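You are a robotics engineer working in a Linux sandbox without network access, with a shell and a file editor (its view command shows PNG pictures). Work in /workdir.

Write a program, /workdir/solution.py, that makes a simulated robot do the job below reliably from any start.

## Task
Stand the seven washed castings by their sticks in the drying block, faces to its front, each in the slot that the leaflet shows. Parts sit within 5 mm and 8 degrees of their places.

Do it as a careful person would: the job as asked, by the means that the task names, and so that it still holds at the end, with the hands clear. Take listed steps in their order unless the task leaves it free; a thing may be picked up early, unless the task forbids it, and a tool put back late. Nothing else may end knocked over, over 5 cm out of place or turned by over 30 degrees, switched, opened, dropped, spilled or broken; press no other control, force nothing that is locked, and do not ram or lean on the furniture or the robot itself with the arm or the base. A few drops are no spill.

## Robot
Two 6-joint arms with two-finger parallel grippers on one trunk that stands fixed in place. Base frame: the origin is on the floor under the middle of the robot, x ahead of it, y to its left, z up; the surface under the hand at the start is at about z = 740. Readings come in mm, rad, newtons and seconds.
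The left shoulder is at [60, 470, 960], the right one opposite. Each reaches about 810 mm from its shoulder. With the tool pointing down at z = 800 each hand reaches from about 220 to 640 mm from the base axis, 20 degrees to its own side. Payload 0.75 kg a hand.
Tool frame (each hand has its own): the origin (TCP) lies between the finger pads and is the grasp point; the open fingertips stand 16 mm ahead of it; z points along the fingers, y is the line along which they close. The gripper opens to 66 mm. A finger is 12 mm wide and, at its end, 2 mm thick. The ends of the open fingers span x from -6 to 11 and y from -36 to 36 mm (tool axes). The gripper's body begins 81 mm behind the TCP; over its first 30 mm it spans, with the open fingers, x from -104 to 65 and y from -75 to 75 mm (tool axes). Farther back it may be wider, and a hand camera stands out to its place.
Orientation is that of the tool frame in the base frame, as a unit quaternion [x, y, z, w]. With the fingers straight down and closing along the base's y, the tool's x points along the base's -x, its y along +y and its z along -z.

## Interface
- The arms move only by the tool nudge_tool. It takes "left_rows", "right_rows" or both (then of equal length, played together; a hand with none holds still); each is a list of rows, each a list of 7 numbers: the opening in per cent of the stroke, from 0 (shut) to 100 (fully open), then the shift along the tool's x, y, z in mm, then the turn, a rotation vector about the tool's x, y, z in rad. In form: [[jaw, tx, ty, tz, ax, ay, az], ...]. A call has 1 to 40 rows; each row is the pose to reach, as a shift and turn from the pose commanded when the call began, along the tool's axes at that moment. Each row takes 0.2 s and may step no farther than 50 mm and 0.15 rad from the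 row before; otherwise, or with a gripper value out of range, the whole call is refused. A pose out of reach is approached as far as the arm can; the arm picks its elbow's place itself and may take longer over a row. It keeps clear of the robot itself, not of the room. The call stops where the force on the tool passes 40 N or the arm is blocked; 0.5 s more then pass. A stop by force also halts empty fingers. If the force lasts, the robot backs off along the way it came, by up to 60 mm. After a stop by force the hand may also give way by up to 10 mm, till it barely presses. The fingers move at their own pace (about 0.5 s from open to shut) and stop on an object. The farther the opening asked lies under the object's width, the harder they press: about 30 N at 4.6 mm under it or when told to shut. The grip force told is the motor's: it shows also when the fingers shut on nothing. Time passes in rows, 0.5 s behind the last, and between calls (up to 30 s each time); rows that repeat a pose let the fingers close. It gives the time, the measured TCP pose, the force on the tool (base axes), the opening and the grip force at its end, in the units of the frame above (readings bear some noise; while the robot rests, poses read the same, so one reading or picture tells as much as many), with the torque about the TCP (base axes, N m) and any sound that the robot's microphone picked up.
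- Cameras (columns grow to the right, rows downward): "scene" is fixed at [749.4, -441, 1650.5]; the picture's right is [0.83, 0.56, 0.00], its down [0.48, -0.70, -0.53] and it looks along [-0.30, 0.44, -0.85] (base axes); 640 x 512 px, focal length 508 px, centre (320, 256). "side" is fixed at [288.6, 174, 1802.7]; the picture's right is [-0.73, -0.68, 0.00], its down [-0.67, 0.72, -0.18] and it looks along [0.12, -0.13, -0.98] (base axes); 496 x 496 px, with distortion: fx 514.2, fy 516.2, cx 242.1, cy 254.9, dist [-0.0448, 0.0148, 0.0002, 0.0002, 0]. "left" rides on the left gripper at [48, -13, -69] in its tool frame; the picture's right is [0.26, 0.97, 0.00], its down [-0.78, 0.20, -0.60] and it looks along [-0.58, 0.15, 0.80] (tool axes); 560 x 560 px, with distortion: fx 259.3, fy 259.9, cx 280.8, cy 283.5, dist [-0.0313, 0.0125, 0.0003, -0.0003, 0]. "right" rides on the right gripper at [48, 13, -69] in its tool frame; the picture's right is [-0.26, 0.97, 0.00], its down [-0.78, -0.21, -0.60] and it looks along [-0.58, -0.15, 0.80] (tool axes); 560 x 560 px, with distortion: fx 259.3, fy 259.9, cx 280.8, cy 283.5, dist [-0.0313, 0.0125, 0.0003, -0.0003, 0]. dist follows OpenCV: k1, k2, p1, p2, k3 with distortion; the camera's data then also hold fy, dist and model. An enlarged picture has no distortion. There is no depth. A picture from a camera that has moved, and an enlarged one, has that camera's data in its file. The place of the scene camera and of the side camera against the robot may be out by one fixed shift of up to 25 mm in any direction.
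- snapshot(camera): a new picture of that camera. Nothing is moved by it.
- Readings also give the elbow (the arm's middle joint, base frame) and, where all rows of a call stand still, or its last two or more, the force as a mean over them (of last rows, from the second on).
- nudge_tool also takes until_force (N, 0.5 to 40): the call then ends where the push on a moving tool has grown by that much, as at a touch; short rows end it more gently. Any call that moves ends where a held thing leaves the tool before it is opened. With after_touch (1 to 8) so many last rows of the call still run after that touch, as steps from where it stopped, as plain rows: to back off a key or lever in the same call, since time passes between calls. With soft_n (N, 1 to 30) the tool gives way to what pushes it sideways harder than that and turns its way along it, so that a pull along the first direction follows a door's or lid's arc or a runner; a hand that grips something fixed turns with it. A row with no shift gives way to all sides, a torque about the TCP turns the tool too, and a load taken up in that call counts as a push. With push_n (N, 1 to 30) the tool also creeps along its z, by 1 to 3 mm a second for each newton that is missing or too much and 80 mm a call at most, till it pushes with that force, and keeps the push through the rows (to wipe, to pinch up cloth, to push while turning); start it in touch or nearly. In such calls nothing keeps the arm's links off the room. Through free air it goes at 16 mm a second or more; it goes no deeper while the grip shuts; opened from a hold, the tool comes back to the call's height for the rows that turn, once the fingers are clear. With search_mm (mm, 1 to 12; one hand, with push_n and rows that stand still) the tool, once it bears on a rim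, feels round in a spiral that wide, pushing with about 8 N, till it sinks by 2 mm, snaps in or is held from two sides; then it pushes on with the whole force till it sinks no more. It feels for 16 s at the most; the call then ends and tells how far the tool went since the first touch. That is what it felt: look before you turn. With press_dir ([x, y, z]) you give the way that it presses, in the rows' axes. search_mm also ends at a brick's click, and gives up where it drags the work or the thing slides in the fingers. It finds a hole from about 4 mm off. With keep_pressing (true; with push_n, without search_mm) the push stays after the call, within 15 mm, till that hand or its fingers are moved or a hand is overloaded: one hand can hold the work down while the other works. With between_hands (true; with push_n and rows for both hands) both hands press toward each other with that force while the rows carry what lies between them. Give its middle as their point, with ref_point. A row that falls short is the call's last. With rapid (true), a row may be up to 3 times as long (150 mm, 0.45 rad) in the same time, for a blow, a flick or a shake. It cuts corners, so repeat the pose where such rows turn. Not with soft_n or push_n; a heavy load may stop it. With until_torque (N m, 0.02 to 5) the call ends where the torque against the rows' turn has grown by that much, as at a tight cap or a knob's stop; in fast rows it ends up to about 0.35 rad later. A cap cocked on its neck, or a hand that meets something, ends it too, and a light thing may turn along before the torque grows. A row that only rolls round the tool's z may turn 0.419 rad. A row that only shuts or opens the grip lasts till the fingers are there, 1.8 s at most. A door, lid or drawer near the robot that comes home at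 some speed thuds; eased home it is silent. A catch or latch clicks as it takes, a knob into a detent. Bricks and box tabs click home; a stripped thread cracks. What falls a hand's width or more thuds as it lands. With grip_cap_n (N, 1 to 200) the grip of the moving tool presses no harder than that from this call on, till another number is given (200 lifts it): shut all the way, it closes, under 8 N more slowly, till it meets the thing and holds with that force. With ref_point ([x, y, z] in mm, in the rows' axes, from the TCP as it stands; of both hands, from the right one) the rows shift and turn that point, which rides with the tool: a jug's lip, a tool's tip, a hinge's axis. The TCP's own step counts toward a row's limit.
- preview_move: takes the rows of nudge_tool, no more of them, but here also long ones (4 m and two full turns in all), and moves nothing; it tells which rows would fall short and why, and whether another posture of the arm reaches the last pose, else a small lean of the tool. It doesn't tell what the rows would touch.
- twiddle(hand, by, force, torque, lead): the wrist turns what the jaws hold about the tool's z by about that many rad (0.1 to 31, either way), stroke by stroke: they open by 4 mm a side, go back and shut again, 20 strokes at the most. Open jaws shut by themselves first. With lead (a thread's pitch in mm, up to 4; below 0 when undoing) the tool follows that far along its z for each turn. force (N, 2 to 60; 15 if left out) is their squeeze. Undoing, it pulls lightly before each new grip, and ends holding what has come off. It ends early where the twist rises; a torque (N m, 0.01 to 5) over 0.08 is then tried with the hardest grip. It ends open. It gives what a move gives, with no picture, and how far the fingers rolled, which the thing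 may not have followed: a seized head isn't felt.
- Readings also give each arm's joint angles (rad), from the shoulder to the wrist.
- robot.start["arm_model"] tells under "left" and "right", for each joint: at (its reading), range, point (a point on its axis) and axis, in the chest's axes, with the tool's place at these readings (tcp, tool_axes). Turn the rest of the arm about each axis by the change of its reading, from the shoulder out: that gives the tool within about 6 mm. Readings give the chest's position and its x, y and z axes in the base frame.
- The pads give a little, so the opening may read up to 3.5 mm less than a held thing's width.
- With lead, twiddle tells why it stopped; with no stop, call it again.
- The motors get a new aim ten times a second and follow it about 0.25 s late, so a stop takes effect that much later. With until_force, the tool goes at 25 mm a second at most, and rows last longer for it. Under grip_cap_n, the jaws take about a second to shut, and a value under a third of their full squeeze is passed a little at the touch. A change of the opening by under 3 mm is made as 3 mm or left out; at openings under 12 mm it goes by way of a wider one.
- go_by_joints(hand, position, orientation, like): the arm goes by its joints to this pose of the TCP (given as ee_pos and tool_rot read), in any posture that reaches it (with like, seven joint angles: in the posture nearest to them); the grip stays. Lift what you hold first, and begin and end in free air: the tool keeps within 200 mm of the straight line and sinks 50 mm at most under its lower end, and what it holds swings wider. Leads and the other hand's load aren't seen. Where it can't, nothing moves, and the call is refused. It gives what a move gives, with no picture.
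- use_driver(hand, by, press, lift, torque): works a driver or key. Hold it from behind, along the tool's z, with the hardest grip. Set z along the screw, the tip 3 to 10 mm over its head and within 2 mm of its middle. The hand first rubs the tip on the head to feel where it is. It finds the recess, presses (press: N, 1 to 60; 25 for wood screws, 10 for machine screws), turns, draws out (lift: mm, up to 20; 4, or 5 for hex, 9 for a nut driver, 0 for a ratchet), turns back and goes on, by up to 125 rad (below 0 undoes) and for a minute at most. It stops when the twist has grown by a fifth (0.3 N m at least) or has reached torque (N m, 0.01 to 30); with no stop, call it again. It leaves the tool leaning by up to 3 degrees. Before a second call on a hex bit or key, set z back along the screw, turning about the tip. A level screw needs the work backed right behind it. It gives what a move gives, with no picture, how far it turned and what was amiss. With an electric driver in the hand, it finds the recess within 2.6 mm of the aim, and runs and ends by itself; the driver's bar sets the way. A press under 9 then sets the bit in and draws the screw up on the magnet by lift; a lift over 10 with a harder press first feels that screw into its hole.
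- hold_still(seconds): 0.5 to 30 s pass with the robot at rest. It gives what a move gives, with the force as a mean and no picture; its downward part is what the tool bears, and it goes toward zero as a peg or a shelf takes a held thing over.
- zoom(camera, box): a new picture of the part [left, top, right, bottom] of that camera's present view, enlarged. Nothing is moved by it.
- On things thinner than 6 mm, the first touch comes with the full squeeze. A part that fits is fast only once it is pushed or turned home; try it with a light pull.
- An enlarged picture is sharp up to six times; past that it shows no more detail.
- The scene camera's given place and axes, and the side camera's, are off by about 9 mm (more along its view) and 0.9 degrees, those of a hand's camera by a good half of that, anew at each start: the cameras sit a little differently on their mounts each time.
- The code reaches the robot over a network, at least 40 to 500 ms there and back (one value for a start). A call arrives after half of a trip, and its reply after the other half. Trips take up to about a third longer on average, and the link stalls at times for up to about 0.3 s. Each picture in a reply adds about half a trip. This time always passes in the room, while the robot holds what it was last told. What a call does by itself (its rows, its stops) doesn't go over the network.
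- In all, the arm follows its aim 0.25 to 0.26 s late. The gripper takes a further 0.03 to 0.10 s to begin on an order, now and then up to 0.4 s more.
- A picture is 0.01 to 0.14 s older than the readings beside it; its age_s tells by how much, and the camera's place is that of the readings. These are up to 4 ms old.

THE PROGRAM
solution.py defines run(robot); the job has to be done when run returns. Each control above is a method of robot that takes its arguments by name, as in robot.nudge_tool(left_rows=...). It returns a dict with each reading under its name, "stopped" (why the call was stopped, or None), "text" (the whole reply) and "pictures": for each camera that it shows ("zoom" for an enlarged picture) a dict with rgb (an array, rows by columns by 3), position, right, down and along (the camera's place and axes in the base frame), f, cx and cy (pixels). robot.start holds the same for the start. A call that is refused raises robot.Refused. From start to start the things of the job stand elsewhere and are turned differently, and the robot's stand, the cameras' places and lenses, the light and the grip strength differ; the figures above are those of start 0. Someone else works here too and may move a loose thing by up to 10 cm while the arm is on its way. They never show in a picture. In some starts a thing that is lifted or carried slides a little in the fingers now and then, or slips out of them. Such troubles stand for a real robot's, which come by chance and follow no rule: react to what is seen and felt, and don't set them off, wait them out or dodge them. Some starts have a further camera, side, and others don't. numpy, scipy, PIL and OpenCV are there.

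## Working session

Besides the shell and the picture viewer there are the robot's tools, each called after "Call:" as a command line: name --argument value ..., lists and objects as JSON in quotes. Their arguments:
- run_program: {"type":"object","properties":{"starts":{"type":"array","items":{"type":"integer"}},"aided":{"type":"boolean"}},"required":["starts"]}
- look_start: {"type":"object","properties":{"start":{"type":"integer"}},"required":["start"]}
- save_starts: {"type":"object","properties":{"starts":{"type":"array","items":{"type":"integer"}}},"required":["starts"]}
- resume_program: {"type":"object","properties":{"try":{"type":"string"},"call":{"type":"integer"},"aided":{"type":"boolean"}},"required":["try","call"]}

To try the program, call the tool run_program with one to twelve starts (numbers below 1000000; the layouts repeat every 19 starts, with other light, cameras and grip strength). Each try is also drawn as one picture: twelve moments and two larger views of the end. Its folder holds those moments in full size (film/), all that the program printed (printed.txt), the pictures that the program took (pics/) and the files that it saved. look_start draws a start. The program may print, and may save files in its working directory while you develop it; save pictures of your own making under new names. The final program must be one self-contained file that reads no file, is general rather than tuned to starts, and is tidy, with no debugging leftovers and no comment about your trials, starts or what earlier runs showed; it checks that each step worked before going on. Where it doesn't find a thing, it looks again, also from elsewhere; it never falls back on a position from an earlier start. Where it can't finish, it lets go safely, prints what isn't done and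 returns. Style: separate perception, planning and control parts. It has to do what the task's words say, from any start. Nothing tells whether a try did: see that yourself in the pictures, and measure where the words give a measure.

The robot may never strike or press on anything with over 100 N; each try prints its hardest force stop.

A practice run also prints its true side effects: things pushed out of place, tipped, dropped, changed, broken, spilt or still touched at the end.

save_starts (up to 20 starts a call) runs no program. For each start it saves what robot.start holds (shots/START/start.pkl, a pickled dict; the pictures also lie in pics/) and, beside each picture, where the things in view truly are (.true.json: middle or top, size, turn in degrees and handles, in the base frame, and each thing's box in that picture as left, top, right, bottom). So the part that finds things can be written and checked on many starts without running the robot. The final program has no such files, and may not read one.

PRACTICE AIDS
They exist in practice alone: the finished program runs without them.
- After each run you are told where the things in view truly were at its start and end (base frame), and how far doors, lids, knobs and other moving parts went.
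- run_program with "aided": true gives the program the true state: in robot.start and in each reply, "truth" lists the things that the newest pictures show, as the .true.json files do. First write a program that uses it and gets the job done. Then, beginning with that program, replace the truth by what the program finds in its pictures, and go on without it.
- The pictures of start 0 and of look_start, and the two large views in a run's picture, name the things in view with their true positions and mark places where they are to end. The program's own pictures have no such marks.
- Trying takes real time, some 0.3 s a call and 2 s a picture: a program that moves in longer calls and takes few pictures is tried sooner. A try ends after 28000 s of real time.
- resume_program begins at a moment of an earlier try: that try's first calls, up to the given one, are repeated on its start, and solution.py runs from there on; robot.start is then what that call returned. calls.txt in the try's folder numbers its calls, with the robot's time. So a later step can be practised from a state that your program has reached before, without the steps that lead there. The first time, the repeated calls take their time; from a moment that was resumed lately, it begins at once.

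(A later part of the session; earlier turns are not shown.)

Call:
run_program --starts '[103,105,110,111,112,113,114,115,116,117,118,119]'

```text
start 103: the program ran to its end; ended at 1226 s after 657 calls; force stops 0; side effects: none; picture: runs/023_start103/film.png
truly, at the start (base frame, mm): drying block middle [443.0, -5.0, 771.0], turned -90.0 degrees; washed stone portal middle [379.0, 390.0, 764.0], turned -90.0 degrees; washed brick portal middle [376.0, 260.0, 764.0], turned -90.0 degrees; washed bridge face middle [376.0, -282.0, 764.0], turned -90.0 degrees; washed left-hand stone wall middle [327.0, -87.0, 764.0], turned -90.0 degrees; washed right-hand stone wall middle [383.0, -413.0, 764.0], turned -90.0 degrees; washed left-hand brick wall middle [327.0, 123.0, 764.0], turned -90.0 degrees; washed right-hand brick wall middle [327.0, 12.0, 764.0], turned -90.0 degrees; long work board middle [375.0, -5.0, 750.0], turned -90.0 degrees; drying leaflet middle [653.0, -104.0, 873.0], turned -81.0 degrees
truly, at the end (base frame, mm): drying block middle [443.0, -5.0, 771.0], turned -90.0 degrees; washed stone portal middle [416.0, 120.0, 827.0], turned -90.0 degrees; washed brick portal middle [416.0, 7.0, 824.0], turned -90.0 degrees; washed bridge face middle [416.0, -122.0, 824.0], turned -90.0 degrees; washed left-hand stone wall middle [460.0, 131.0, 831.0], turned -90.0 degrees; washed right-hand stone wall middle [379.0, -409.0, 772.0], turned -1.0 degrees; washed left-hand brick wall middle [460.0, -49.0, 831.0], turned -90.0 degrees; washed right-hand brick wall middle [460.0, -141.0, 831.0], turned -90.0 degrees; yellow plug middle [341.0, 608.0, 746.0], turned -91.0 degrees; red plug middle [293.0, 625.0, 746.0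], turned -91.0 degrees; blue plug middle [341.0, 642.0, 746.0], turned -91.0 degrees; white plug middle [293.0, 659.0, 746.0], turned -91.0 degrees; black plug middle [341.0, 676.0, 746.0], turned -91.0 degrees; green plug middle [293.0, 693.0, 746.0], turned -91.0 degrees; red lead middle [571.0, 624.0, 742.0]; white lead middle [571.0, 658.0, 742.0]
56 moved in hand -22 85
58 moved in hand 0 0
60 the right-hand stone wall isn't where it was
72 survey incomplete
84 survey incomplete
96 survey incomplete
96 no move
108 survey incomplete
120 survey incomplete
132 survey incomplete
132 no move
144 survey incomplete
156 survey incomplete
168 survey incomplete
168 no move
180 survey incomplete
192 survey incomplete
204 survey incomplete
210 moved in hand -1 2
210 the brick portal has moved in the fingers
212 moved in hand 0 -5
214 moved in hand 2 4
242 moved in hand 0 -1
242 the stone portal has moved in the fingers
Not done: the right-hand stone wall.

start 105: the program ran to its end; ended at 839 s after 482 calls; force stops 0; side effects: none; picture: runs/023_start105/film.png
truly, at the start (base frame, mm): drying block middle [443.0, 45.0, 771.0], turned -90.0 degrees; washed stone portal middle [379.0, 440.0, 764.0], turned -90.0 degrees; washed brick portal middle [376.0, 310.0, 764.0], turned -90.0 degrees; washed bridge face middle [376.0, -232.0, 764.0], turned -90.0 degrees; washed left-hand stone wall middle [327.0, -37.0, 764.0], turned -90.0 degrees; washed right-hand stone wall middle [383.0, -363.0, 764.0], turned -90.0 degrees; washed left-hand brick wall middle [327.0, 173.0, 764.0], turned -90.0 degrees; washed right-hand brick wall middle [327.0, 62.0, 764.0], turned -90.0 degrees; long work board middle [375.0, 45.0, 750.0], turned -90.0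 degrees
truly, at the end (base frame, mm): drying block middle [444.0, 45.0, 771.0], turned -90.0 degrees; washed stone portal middle [417.0, 170.0, 827.0], turned -90.0 degrees; washed brick portal middle [417.0, 57.0, 824.0], turned -90.0 degrees; washed bridge face middle [417.0, -73.0, 824.0], turned -90.0 degrees; washed left-hand stone wall middle [460.0, 181.0, 831.0], turned -90.0 degrees; washed right-hand stone wall middle [460.0, 89.0, 831.0], turned -90.0 degrees; washed left-hand brick wall middle [460.0, 1.0, 831.0], turned -90.0 degrees; washed right-hand brick wall middle [460.0, -91.0, 831.0], turned -90.0 degrees; yellow plug middle [341.0, 658.0, 746.0], turned -91.0 degrees; red plug middle [293.0, 675.0, 746.0], turned -91.0 degrees; blue plug middle [341.0, 692.0, 746.0], turned -91.0 degrees; long work board middle [375.0, 45.0, 750.0], turned -90.0 degrees; red lead middle [571.0, 674.0, 742.0]; yellow lead middle [619.0, 657.0, 742.0]
24 moved in hand 9 -3
24 the left-hand brick wall has moved in the fingers
53 moved in hand 0 -1
69 moved in hand 0 -3
71 moved in hand 0 2
87 moved in hand 0 5
109 the right arm was stopped: stopped in row 7 (right hand): the he
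All seven castings stand in their slots.

start 110: the program ran to its end; ended at 1014 s after 547 calls; force stops 0; side effects: none; picture: runs/023_start110/film.png
truly, at the start (base frame, mm): drying block middle [543.0, -2.0, 771.0], turned -89.0 degrees; washed stone portal middle [469.0, 391.0, 764.0], turned -89.0 degrees; washed brick portal middle [469.0, 261.0, 764.0], turned -89.0 degrees; washed bridge face middle [483.0, -281.0, 764.0], turned -89.0 degrees; washed left-hand stone wall middle [429.0, -87.0, 764.0], turned -89.0 degrees; washed right-hand stone wall middle [493.0, -412.0, 764.0], turned -89.0 degrees; washed left-hand brick wall middle [424.0, 123.0, 764.0], turned -89.0 degrees; washed right-hand brick wall middle [427.0, 12.0, 764.0], turned -89.0 degrees; long work board middle [475.0, -4.0, 750.0], turned -89.0 degrees
truly, at the end (base frame, mm): drying block middle [544.0, -2.0, 771.0], turned -88.0 degrees; washed stone portal middle [514.0, 121.0, 827.0], turned -88.0 degrees; washed brick portal middle [517.0, 9.0, 824.0], turned -89.0 degrees; washed bridge face middle [521.0, -121.0, 824.0], turned -88.0 degrees; washed left-hand stone wall middle [557.0, 135.0, 831.0], turned -88.0 degrees; washed right-hand stone wall middle [560.0, 42.0, 831.0], turned -89.0 degrees; washed left-hand brick wall middle [562.0, -46.0, 831.0], turned -88.0 degrees; washed right-hand brick wall middle [565.0, -138.0, 831.0], turned -89.0 degrees; red plug middle [393.0, 625.0, 746.0], turned -91.0 degrees; yellow plug middle [441.0, 608.0, 746.0], turned -91.0 degrees; blue plug middle [441.0, 642.0, 746.0], turned -91.0 degrees; white plug middle [393.0, 659.0, 746.0], turned -91.0 degrees; black plug middle [441.0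, 676.0, 746.0], turned -91.0 degrees; green plug middle [393.0, 693.0, 746.0], turned -91.0 degrees
37 stall
38 the right-hand brick wall has moved in the fingers
40 moved in hand 2 -5
147 survey incomplete
159 survey incomplete
All seven castings stand in their slots.

start 111: the program ran to its end; ended at 557 s after 320 calls; force stops 0; side effects: none; picture: runs/023_start111/film.png
truly, at the start (base frame, mm): drying block middle [443.0, -5.0, 771.0], turned -90.0 degrees; washed stone portal middle [379.0, 390.0, 764.0], turned -90.0 degrees; washed brick portal middle [376.0, 260.0, 764.0], turned -90.0 degrees; washed bridge face middle [376.0, -282.0, 764.0], turned -90.0 degrees; washed left-hand stone wall middle [327.0, -87.0, 764.0], turned -90.0 degrees; washed right-hand stone wall middle [383.0, -413.0, 764.0], turned -90.0 degrees; washed left-hand brick wall middle [327.0, 123.0, 764.0], turned -90.0 degrees; washed right-hand brick wall middle [327.0, 12.0, 764.0], turned -90.0 degrees; long work board middle [375.0, -5.0, 750.0], turned -90.0 degrees; drying leaflet middle [721.0, 67.0, 873.0], turned -77.0 degrees
truly, at the end (base frame, mm): drying block middle [443.0, -5.0, 771.0], turned -90.0 degrees; washed stone portal middle [416.0, 120.0, 827.0], turned -90.0 degrees; washed brick portal middle [417.0, 7.0, 824.0], turned -90.0 degrees; washed bridge face middle [417.0, -122.0, 824.0], turned -90.0 degrees; washed left-hand stone wall middle [460.0, 132.0, 831.0], turned -90.0 degrees; washed right-hand stone wall middle [460.0, 38.0, 831.0], turned -90.0 degrees; washed left-hand brick wall middle [460.0, -49.0, 831.0], turned -90.0 degrees; washed right-hand brick wall middle [460.0, -141.0, 831.0], turned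 -90.0 degrees; red lead middle [571.0, 624.0, 742.0]; yellow lead middle [619.0, 607.0, 742.0]; long work board middle [375.0, -5.0, 750.0], turned -90.0 degrees
All seven castings stand in their slots.

start 112: the program ran to its end; ended at 612 s after 341 calls; force stops 0; side effects: none; picture: runs/023_start112/film.png
truly, at the start (base frame, mm): drying block middle [443.0, -5.0, 771.0], turned -90.0 degrees; washed stone portal middle [379.0, 390.0, 764.0], turned -90.0 degrees; washed brick portal middle [376.0, 260.0, 764.0], turned -90.0 degrees; washed bridge face middle [376.0, -282.0, 764.0], turned -90.0 degrees; washed left-hand stone wall middle [327.0, -87.0, 764.0], turned -90.0 degrees; washed right-hand stone wall middle [383.0, -413.0, 764.0], turned -90.0 degrees; washed left-hand brick wall middle [327.0, 123.0, 764.0], turned -90.0 degrees; washed right-hand brick wall middle [327.0, 12.0, 764.0], turned -90.0 degrees; long work board middle [375.0, -5.0, 750.0], turned -90.0 degrees; drying leaflet middle [711.0, 37.0, 873.0], turned -100.0 degrees
truly, at the end (base frame, mm): drying block middle [443.0, -5.0, 771.0], turned -90.0 degrees; washed stone portal middle [416.0, 120.0, 827.0], turned -90.0 degrees; washed brick portal middle [417.0, 7.0, 824.0], turned -90.0 degrees; washed bridge face middle [417.0, -123.0, 824.0], turned -90.0 degrees; washed left-hand stone wall middle [460.0, 132.0, 831.0], turned -90.0 degrees; washed right-hand stone wall middle [460.0, 39.0, 831.0], turned -90.0 degrees; washed left-hand brick wall middle [460.0, -49.0, 831.0], turned -90.0 degrees; washed right-hand brick wall middle [460.0, -142.0, 831.0], turned -90.0 degrees; red lead middle [571.0, 624.0, 742.0]; white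 lead middle [571.0, 658.0, 742.0]; yellow lead middle [619.0, 607.0, 742.0]; blue lead middle [619.0, 641.0, 742.0]; green lead middle [571.0, 692.0, 742.0]
All seven castings stand in their slots.

start 113: the program ran to its end; ended at 1184 s after 626 calls; force stops 0; side effects: none; picture: runs/023_start113/film.png
truly, at the start (base frame, mm): drying block middle [444.0, -105.0, 771.0], turned -89.0 degrees; washed stone portal middle [371.0, 289.0, 764.0], turned -89.0 degrees; washed brick portal middle [371.0, 159.0, 764.0], turned -89.0 degrees; washed bridge face middle [382.0, -383.0, 764.0], turned -89.0 degrees; washed left-hand stone wall middle [329.0, -189.0, 764.0], turned -89.0 degrees; washed right-hand stone wall middle [392.0, -514.0, 764.0], turned -89.0 degrees; washed left-hand brick wall middle [325.0, 21.0, 764.0], turned -89.0 degrees; washed right-hand brick wall middle [327.0, -90.0, 764.0], turned -89.0 degrees; long work board middle [376.0, -106.0, 750.0], turned -89.0 degrees
truly, at the end (base frame, mm): drying block middle [445.0, -105.0, 771.0], turned -89.0 degrees; washed stone portal middle [415.0, 19.0, 827.0], turned -89.0 degrees; washed brick portal middle [418.0, -93.0, 824.0], turned -89.0 degrees; washed bridge face middle [420.0, -223.0, 824.0], turned -89.0 degrees; washed left-hand stone wall middle [459.0, 31.0, 831.0], turned -89.0 degrees; washed right-hand stone wall middle [460.0, -60.0, 831.0], turned -89.0 degrees; washed left-hand brick wall middle [462.0, -149.0, 831.0], turned -89.0 degrees; washed right-hand brick wall middle [464.0, -240.0, 831.0], turned -89.0 degrees; yellow plug middle [341.0, 508.0, 746.0], turned -91.0 degrees; red plug middle [293.0, 525.0, 746.0], turned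 -91.0 degrees; blue plug middle [341.0, 542.0, 746.0], turned -91.0 degrees; white plug middle [293.0, 559.0, 746.0], turned -91.0 degrees; black plug middle [341.0, 576.0, 746.0], turned -91.0 degrees; green plug middle [293.0, 593.0, 746.0], turned -91.0 degrees; red lead middle [571.0, 524.0, 742.0]; white lead middle [571.0, 558.0, 742.0]
57 moved in hand 0 -1
57 the left-hand stone wall has moved in the fingers
78 moved in hand -2 3
78 the left-hand stone wall has moved in the fingers
125 the brick portal's stick doesn't go into its slot
147 stall
148 the brick portal has moved in the fingers
150 moved in hand 0 -3
194 survey incomplete
All seven castings stand in their slots.

start 114: the program ran to its end; ended at 909 s after 486 calls; force stops 0; side effects: none; picture: runs/023_start114/film.png
truly, at the start (base frame, mm): drying block middle [493.0, -5.0, 771.0], turned -90.0 degrees; washed stone portal middle [428.0, 390.0, 764.0], turned -90.0 degrees; washed brick portal middle [426.0, 260.0, 764.0], turned -90.0 degrees; washed bridge face middle [426.0, -282.0, 764.0], turned -90.0 degrees; washed left-hand stone wall middle [377.0, -87.0, 764.0], turned -90.0 degrees; washed right-hand stone wall middle [433.0, -413.0, 764.0], turned -90.0 degrees; washed left-hand brick wall middle [377.0, 123.0, 764.0], turned -90.0 degrees; washed right-hand brick wall middle [377.0, 12.0, 764.0], turned -90.0 degrees; long work board middle [425.0, -5.0, 750.0], turned -90.0 degrees; yellow plug middle [390.0, 608.0, 746.0], turned -91.0 degrees
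truly, at the end (base frame, mm): drying block middle [493.0, -5.0, 771.0], turned -90.0 degrees; washed stone portal middle [466.0, 120.0, 827.0], turned -90.0 degrees; washed brick portal middle [467.0, 7.0, 824.0], turned -90.0 degrees; washed bridge face middle [466.0, -122.0, 824.0], turned -90.0 degrees; washed left-hand stone wall middle [510.0, 132.0, 831.0], turned -90.0 degrees; washed right-hand stone wall middle [510.0, 39.0, 831.0], turned -90.0 degrees; washed left-hand brick wall middle [510.0, -48.0, 831.0], turned -90.0 degrees; washed right-hand brick wall middle [510.0, -141.0, 831.0], turned -90.0 degrees; yellow plug middle [390.0, 608.0, 746.0], turned -91.0 degrees; red plug middle [342.0, 625.0, 746.0], turned -91.0 degrees; blue plug middle [390.0, 642.0, 746.0], turned -91.0 degrees; white plug middle [342.0, 659.0, 746.0], turned -91.0 degrees; black plug middle [390.0, 676.0, 746.0], turned -91.0 degrees; green plug middle [342.0, 693.0, 746.0], turned -91.0 degrees; red lead middle [621.0, 624.0, 742.0]; white lead middle [621.0, 658.0, 742.0]
All seven castings stand in their slots.

start 115: the program ran to its end; ended at 1113 s after 622 calls; force stops 0; side effects: none; picture: runs/023_start115/film.png
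truly, at the start (base frame, mm): drying block middle [493.0, -55.0, 771.0], turned -90.0 degrees; washed stone portal middle [429.0, 340.0, 764.0], turned -90.0 degrees; washed brick portal middle [426.0, 210.0, 764.0], turned -90.0 degrees; washed bridge face middle [426.0, -332.0, 764.0], turned -90.0 degrees; washed left-hand stone wall middle [377.0, -137.0, 764.0], turned -90.0 degrees; washed right-hand stone wall middle [433.0, -463.0, 764.0], turned -90.0 degrees; washed left-hand brick wall middle [377.0, 73.0, 764.0], turned -90.0 degrees; washed right-hand brick wall middle [377.0, -38.0, 764.0], turned -90.0 degrees; long work board middle [425.0, -55.0, 750.0], turned -90.0 degrees
truly, at the end (base frame, mm): drying block middle [493.0, -55.0, 771.0], turned -90.0 degrees; washed stone portal middle [466.0, 69.0, 827.0], turned -90.0 degrees; washed brick portal middle [467.0, -43.0, 824.0], turned -90.0 degrees; washed bridge face middle [467.0, -173.0, 824.0], turned -90.0 degrees; washed left-hand stone wall middle [510.0, 82.0, 831.0], turned -90.0 degrees; washed right-hand stone wall middle [510.0, -11.0, 831.0], turned -90.0 degrees; washed left-hand brick wall middle [510.0, -99.0, 831.0], turned -90.0 degrees; washed right-hand brick wall middle [510.0, -192.0, 831.0], turned -90.0 degrees; yellow plug middle [391.0, 558.0, 746.0], turned -91.0 degrees; red plug middle [343.0, 575.0, 746.0], turned -91.0 degrees; blue plug middle [391.0, 592.0, 746.0], turned -91.0 degrees; white plug middle [343.0, 609.0, 746.0], turned -91.0 degrees; black plug middle [391.0, 626.0, 746.0], turned -91.0 degrees; green plug middle [343.0, 643.0, 746.0], turned -91.0 degrees; red lead middle [621.0, 574.0, 742.0]; white lead middle [621.0, 608.0, 742.0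]
41 moved in hand -2 -1
43 moved in hand 2 1
56 the right arm was stopped: stopped in row 7 (right hand): the he
74 moved in hand 0 3
78 the left arm was stopped: stopped in row 8 (left hand): the held
113 moved in hand -37 89
115 moved in hand 4 -2
122 moved in hand -1 -1
122 the bridge face has moved in the fingers
124 moved in hand -1 -14
126 moved in hand 1 19
128 moved in hand 1 1
156 moved in hand 3 6
156 the stone portal has moved in the fingers
158 moved in hand 0 -4
193 survey incomplete
205 survey incomplete
All seven castings stand in their slots.

start 116: the program ran to its end; ended at 707 s after 357 calls; force stops 0; side effects: none; picture: runs/023_start116/film.png
truly, at the start (base frame, mm): drying block middle [443.0, -55.0, 771.0], turned -90.0 degrees; washed stone portal middle [378.0, 340.0, 764.0], turned -90.0 degrees; washed brick portal middle [376.0, 210.0, 764.0], turned -90.0 degrees; washed bridge face middle [376.0, -332.0, 764.0], turned -90.0 degrees; washed left-hand stone wall middle [327.0, -137.0, 764.0], turned -90.0 degrees; washed right-hand stone wall middle [383.0, -463.0, 764.0], turned -90.0 degrees; washed left-hand brick wall middle [327.0, 73.0, 764.0], turned -90.0 degrees; washed right-hand brick wall middle [327.0, -38.0, 764.0], turned -90.0 degrees; long work board middle [375.0, -55.0, 750.0], turned -90.0 degrees; drying leaflet middle [656.0, -99.0, 873.0], turned -78.0 degrees; yellow plug middle [340.0, 558.0, 746.0], turned -91.0 degrees
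truly, at the end (base frame, mm): drying block middle [442.0, -55.0, 771.0], turned -90.0 degrees; washed stone portal middle [416.0, 70.0, 827.0], turned -90.0 degrees; washed brick portal middle [416.0, -43.0, 824.0], turned -90.0 degrees; washed bridge face middle [416.0, -172.0, 824.0], turned -90.0 degrees; washed left-hand stone wall middle [459.0, 82.0, 831.0], turned -90.0 degrees; washed right-hand stone wall middle [459.0, -12.0, 831.0], turned -90.0 degrees; washed left-hand brick wall middle [459.0, -98.0, 831.0], turned -90.0 degrees; washed right-hand brick wall middle [459.0, -191.0, 831.0], turned -90.0 degrees; yellow plug middle [340.0, 558.0, 746.0], turned -91.0 degrees; red plug middle [292.0, 575.0, 746.0], turned -91.0 degrees; white plug middle [292.0, 609.0, 746.0], turned -91.0 degrees; red lead middle [571.0, 574.0, 742.0]; yellow lead middle [619.0, 557.0, 742.0]; long work board middle [375.0, -55.0, 750.0], turned -90.0 degrees; drying leaflet middle [656.0, -99.0, 873.0], turned -78.0 degrees
56 moved in hand 0 0
All seven castings stand in their slots.

start 117: the program crashed; ended at 361 s after 196 calls; force stops 0; side effects: washed wall is still touched; picture: runs/023_start117/film.png
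truly, at the start (base frame, mm): drying block middle [445.0, -3.0, 771.0], turned -91.0 degrees; washed stone portal middle [385.0, 393.0, 764.0], turned -91.0 degrees; washed brick portal middle [381.0, 263.0, 764.0], turned -91.0 degrees; washed bridge face middle [374.0, -279.0, 764.0], turned -91.0 degrees; washed left-hand stone wall middle [328.0, -83.0, 764.0], turned -91.0 degrees; washed right-hand stone wall middle [380.0, -410.0, 764.0], turned -91.0 degrees; washed left-hand brick wall middle [330.0, 127.0, 764.0], turned -91.0 degrees; washed right-hand brick wall middle [329.0, 16.0, 764.0], turned -91.0 degrees; long work board middle [377.0, -2.0, 750.0], turned -91.0 degrees; drying leaflet middle [770.0, 19.0, 873.0], turned -102.0 degrees
truly, at the end (base frame, mm): drying block middle [445.0, -3.0, 771.0], turned -91.0 degrees; washed stone portal middle [385.0, 393.0, 764.0], turned -91.0 degrees; washed brick portal middle [381.0, 263.0, 764.0], turned -91.0 degrees; washed bridge face middle [374.0, -279.0, 764.0], turned -91.0 degrees; washed left-hand stone wall middle [464.0, 134.0, 831.0], turned -91.0 degrees; washed right-hand stone wall middle [312.0, -395.0, 893.0], turned -91.0 degrees; washed left-hand brick wall middle [461.0, -47.0, 831.0], turned -91.0 degrees; washed right-hand brick wall middle [460.0, -139.0, 831.0], turned -91.0 degrees; yellow plug middle [341.0, 608.0, 746.0], turned -91.0 degrees; red lead middle [571.0, 624.0, 742.0]; white lead middle [571.0, 658.0, 742.0]; yellow lead middle [619.0, 607.0, 742.0]; long work board middle [377.0, -2.0, 750.0], turned -91.0 degrees; blue lead middle [619.0, 641.0, 742.0]; green lead middle [571.0, 692.0, 742.0]
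kages/numpy/_core/_methods.py:144: RuntimeWarning: invalid value encountered in scalar divide
  ret = ret.dtype.type(ret / rcount)
Traceback (most recent call last):
  File "solution.py", line 2033, in work
    self.carry_out(move)
    ~~~~~~~~~~~~~~^^^^^^
  File "solution.py", line 2011, in carry_out
    self.stand(arm)
    ~~~~~~~~~~^^^^^
  File "solution.py", line 1950, in stand
    self.insert(arm)
    ~~~~~~~~~~~^^^^^
  File "solution.py", line 1926, in insert
    raise Trouble(f"the {casting.name} has moved in the fingers")
<run_path>.Trouble: the right-hand stone wall has moved in the fingers

During handling of the above exception, another exception occurred:

Traceback (most recent call last):
  File "solution.py", line 2094, in run
    _run(robot)
    ~~~~^^^^^^^
  File "solution.py", line 2060, in run
    Job(robot).run()
    ~~~~~~~~~~~~~~^^
  File "solution.py", line 2043, in run
    self.work()
    ~~~~~~~~~^^
  File "solution.py", line 2036, in work
    self.clear(move.arm)
    ~~~~~~~~~~^^^^^^^^^^
  File "solution.py", line 1992, in clear
    self.put_back(arm)
    ~~~~~~~~~~~~~^^^^^
  File "solution.py", line 1979, in put_back
    self.hold_has_lasted(arm)
    ~~~~~~~~~~~~~~~~~~~~^^^^^
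  File "solution.py", line 1836, in hold_has_lasted
    if still_held(self.look_at_stick(arm, held), held) is not None:
       ~~~~~~~~~~^^^^^^^^^^^^^^^^^^^^^^^^^^^^^^^^^^^^^
  File "solution.py", line 880, in still_held
    found = fit_held(view, held, SWING_DOUBT)
  File "solution.py", line 873, in fit_held
    change, _, shares = fit_edges(groups, block_diag(doubt, 0.15 ** 2), reaches, noise=0.08)
                        ~~~~~~~~~^^^^^^^^^^^^^^^^^^^^^^^^^^^^^^^^^^^^^^^^^^^^^^^^^^^^^^^^^^^
  File "solution.py", line 382, in fit_edges
    pixels, normals, heights = edge_points(view.at(pose), image, points, ways, max(2.0, reach * scale),
                               ~~~~~~~~~~~^^^^^^^^^^^^^^^^^^^^^^^^^^^^^^^^^^^^^^^^^^^^^^^^^^^^^^^^^^^^^
  File "solution.py", line 332, in edge_points
    margin = int(np.ceil(6 * blur))
ValueError: cannot convert float NaN to integer

start 118: the program crashed; ended at 516 s after 278 calls; force stops 0; side effects: washed wall is still touched; washed wall does not stay where it was left; picture: runs/023_start118/film.png
truly, at the start (base frame, mm): drying block middle [443.0, -5.0, 771.0], turned -90.0 degrees; washed stone portal middle [379.0, 390.0, 764.0], turned -90.0 degrees; washed brick portal middle [376.0, 260.0, 764.0], turned -90.0 degrees; washed bridge face middle [376.0, -282.0, 764.0], turned -90.0 degrees; washed left-hand stone wall middle [327.0, -87.0, 764.0], turned -90.0 degrees; washed right-hand stone wall middle [383.0, -413.0, 764.0], turned -90.0 degrees; washed left-hand brick wall middle [327.0, 123.0, 764.0], turned -90.0 degrees; washed right-hand brick wall middle [327.0, 12.0, 764.0], turned -90.0 degrees; long work board middle [375.0, -5.0, 750.0], turned -90.0 degrees
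truly, at the end (base frame, mm): drying block middle [443.0, -5.0, 771.0], turned -90.0 degrees; washed stone portal middle [379.0, 390.0, 764.0], turned -90.0 degrees; washed brick portal middle [376.0, 260.0, 764.0], turned -90.0 degrees; washed bridge face middle [376.0, -282.0, 764.0], turned -90.0 degrees; washed left-hand stone wall middle [327.0, -87.0, 764.0], turned -90.0 degrees; washed right-hand stone wall middle [383.0, -413.0, 764.0], turned -90.0 degrees; washed left-hand brick wall middle [311.0, 2.0, 896.0], turned -90.0 degrees; washed right-hand brick wall middle [327.0, 12.0, 764.0], turned -90.0 degrees; long work board middle [375.0, -5.0, 750.0], turned -90.0 degrees; drying leaflet middle [734.0, 2.0, 873.0], turned -100.0 degrees
scalar divide
  ret = ret.dtype.type(ret / rcount)
Traceback (most recent call last):
  File "solution.py", line 2033, in work
    self.carry_out(move)
    ~~~~~~~~~~~~~~^^^^^^
  File "solution.py", line 2011, in carry_out
    self.stand(arm)
    ~~~~~~~~~~^^^^^
  File "solution.py", line 1950, in stand
    self.insert(arm)
    ~~~~~~~~~~~^^^^^
  File "solution.py", line 1934, in insert
    seen = self.aim_at_slot(arm)
  File "solution.py", line 1883, in aim_at_slot
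    raise Trouble(f"the {casting.name} has moved in the fingers")
<run_path>.Trouble: the left-hand brick wall has moved in the fingers

During handling of the above exception, another exception occurred:

Traceback (most recent call last):
  File "solution.py", line 2094, in run
    _run(robot)
    ~~~~^^^^^^^
  File "solution.py", line 2060, in run
    Job(robot).run()
    ~~~~~~~~~~~~~~^^
  File "solution.py", line 2043, in run
    self.work()
    ~~~~~~~~~^^
  File "solution.py", line 2036, in work
    self.clear(move.arm)
    ~~~~~~~~~~^^^^^^^^^^
  File "solution.py", line 1992, in clear
    self.put_back(arm)
    ~~~~~~~~~~~~~^^^^^
  File "solution.py", line 1979, in put_back
    self.hold_has_lasted(arm)
    ~~~~~~~~~~~~~~~~~~~~^^^^^
  File "solution.py", line 1836, in hold_has_lasted
    if still_held(self.look_at_stick(arm, held), held) is not None:
       ~~~~~~~~~~^^^^^^^^^^^^^^^^^^^^^^^^^^^^^^^^^^^^^
  File "solution.py", line 880, in still_held
    found = fit_held(view, held, SWING_DOUBT)
  File "solution.py", line 873, in fit_held
    change, _, shares = fit_edges(groups, block_diag(doubt, 0.15 ** 2), reaches, noise=0.08)
                        ~~~~~~~~~^^^^^^^^^^^^^^^^^^^^^^^^^^^^^^^^^^^^^^^^^^^^^^^^^^^^^^^^^^^
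  File "solution.py", line 382, in fit_edges
    pixels, normals, heights = edge_points(view.at(pose), image, points, ways, max(2.0, reach * scale),
                               ~~~~~~~~~~~^^^^^^^^^^^^^^^^^^^^^^^^^^^^^^^^^^^^^^^^^^^^^^^^^^^^^^^^^^^^^
  File "solution.py", line 332, in edge_points
    margin = int(np.ceil(6 * blur))
ValueError: cannot convert float NaN to integer

start 119: the program ran to its end; ended at 716 s after 343 calls; force stops 0; side effects: none; picture: runs/023_start119/film.png
truly, at the start (base frame, mm): drying block middle [492.0, -56.0, 771.0], turned -89.0 degrees; washed stone portal middle [420.0, 338.0, 764.0], turned -89.0 degrees; washed brick portal middle [419.0, 208.0, 764.0], turned -89.0 degrees; washed bridge face middle [431.0, -334.0, 764.0], turned -89.0 degrees; washed left-hand stone wall middle [378.0, -140.0, 764.0], turned -89.0 degrees; washed right-hand stone wall middle [440.0, -465.0, 764.0], turned -89.0 degrees; washed left-hand brick wall middle [373.0, 70.0, 764.0], turned -89.0 degrees; washed right-hand brick wall middle [375.0, -41.0, 764.0], turned -89.0 degrees; long work board middle [424.0, -57.0, 750.0], turned -89.0 degrees
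truly, at the end (base frame, mm): drying block middle [493.0, -56.0, 771.0], turned -89.0 degrees; washed stone portal middle [464.0, 68.0, 827.0], turned -89.0 degrees; washed brick portal middle [466.0, -44.0, 824.0], turned -89.0 degrees; washed bridge face middle [469.0, -174.0, 824.0], turned -89.0 degrees; washed left-hand stone wall middle [507.0, 81.0, 831.0], turned -89.0 degrees; washed right-hand stone wall middle [509.0, -11.0, 831.0], turned -89.0 degrees; washed left-hand brick wall middle [511.0, -99.0, 831.0], turned -89.0 degrees; washed right-hand brick wall middle [512.0, -191.0, 831.0], turned -89.0 degrees; yellow plug middle [391.0, 558.0, 746.0], turned -91.0 degrees; red plug middle [343.0, 575.0, 746.0], turned -91.0 degrees; blue plug middle [391.0, 592.0, 746.0], turned -91.0 degrees; white plug middle [343.0, 609.0, 746.0], turned -91.0 degrees; black plug middle [391.0, 626.0, 746.0], turned -91.0 degrees; green plug middle [343.0, 643.0, 746.0], turned -91.0 degrees; red lead middle [621.0, 574.0, 742.0]; long work board middle [425.0, -57.0, 750.0], turned -89.0 degrees
All seven castings stand in their slots.
```

```bash
cd /workdir; wc -l src/*; ls runs | tail -30
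```

```text
    26 src/00_head.py
    95 src/10_things.py
    98 src/20_geometry.py
    99 src/30_view.py
   130 src/32_edges.py
   125 src/34_board.py
   254 src/36_find.py
   156 src/38_held.py
   103 src/40_chain.py
   141 src/45_room.py
   176 src/50_plan.py
   264 src/60_arm.py
   393 src/70_job.py
  2060 total
016_start18
016_start9
017_start18
017_start9
018_start100
018_start101
018_start102
018_start103
018_start104
018_start105
018_start106
018_start107
018_start108
018_start109
019_start105
020_start4
021_start4
022_start4
023_start103
023_start105
023_start110
023_start111
023_start112
023_start113
023_start114
023_start115
023_start116
023_start117
023_start118
023_start119
```

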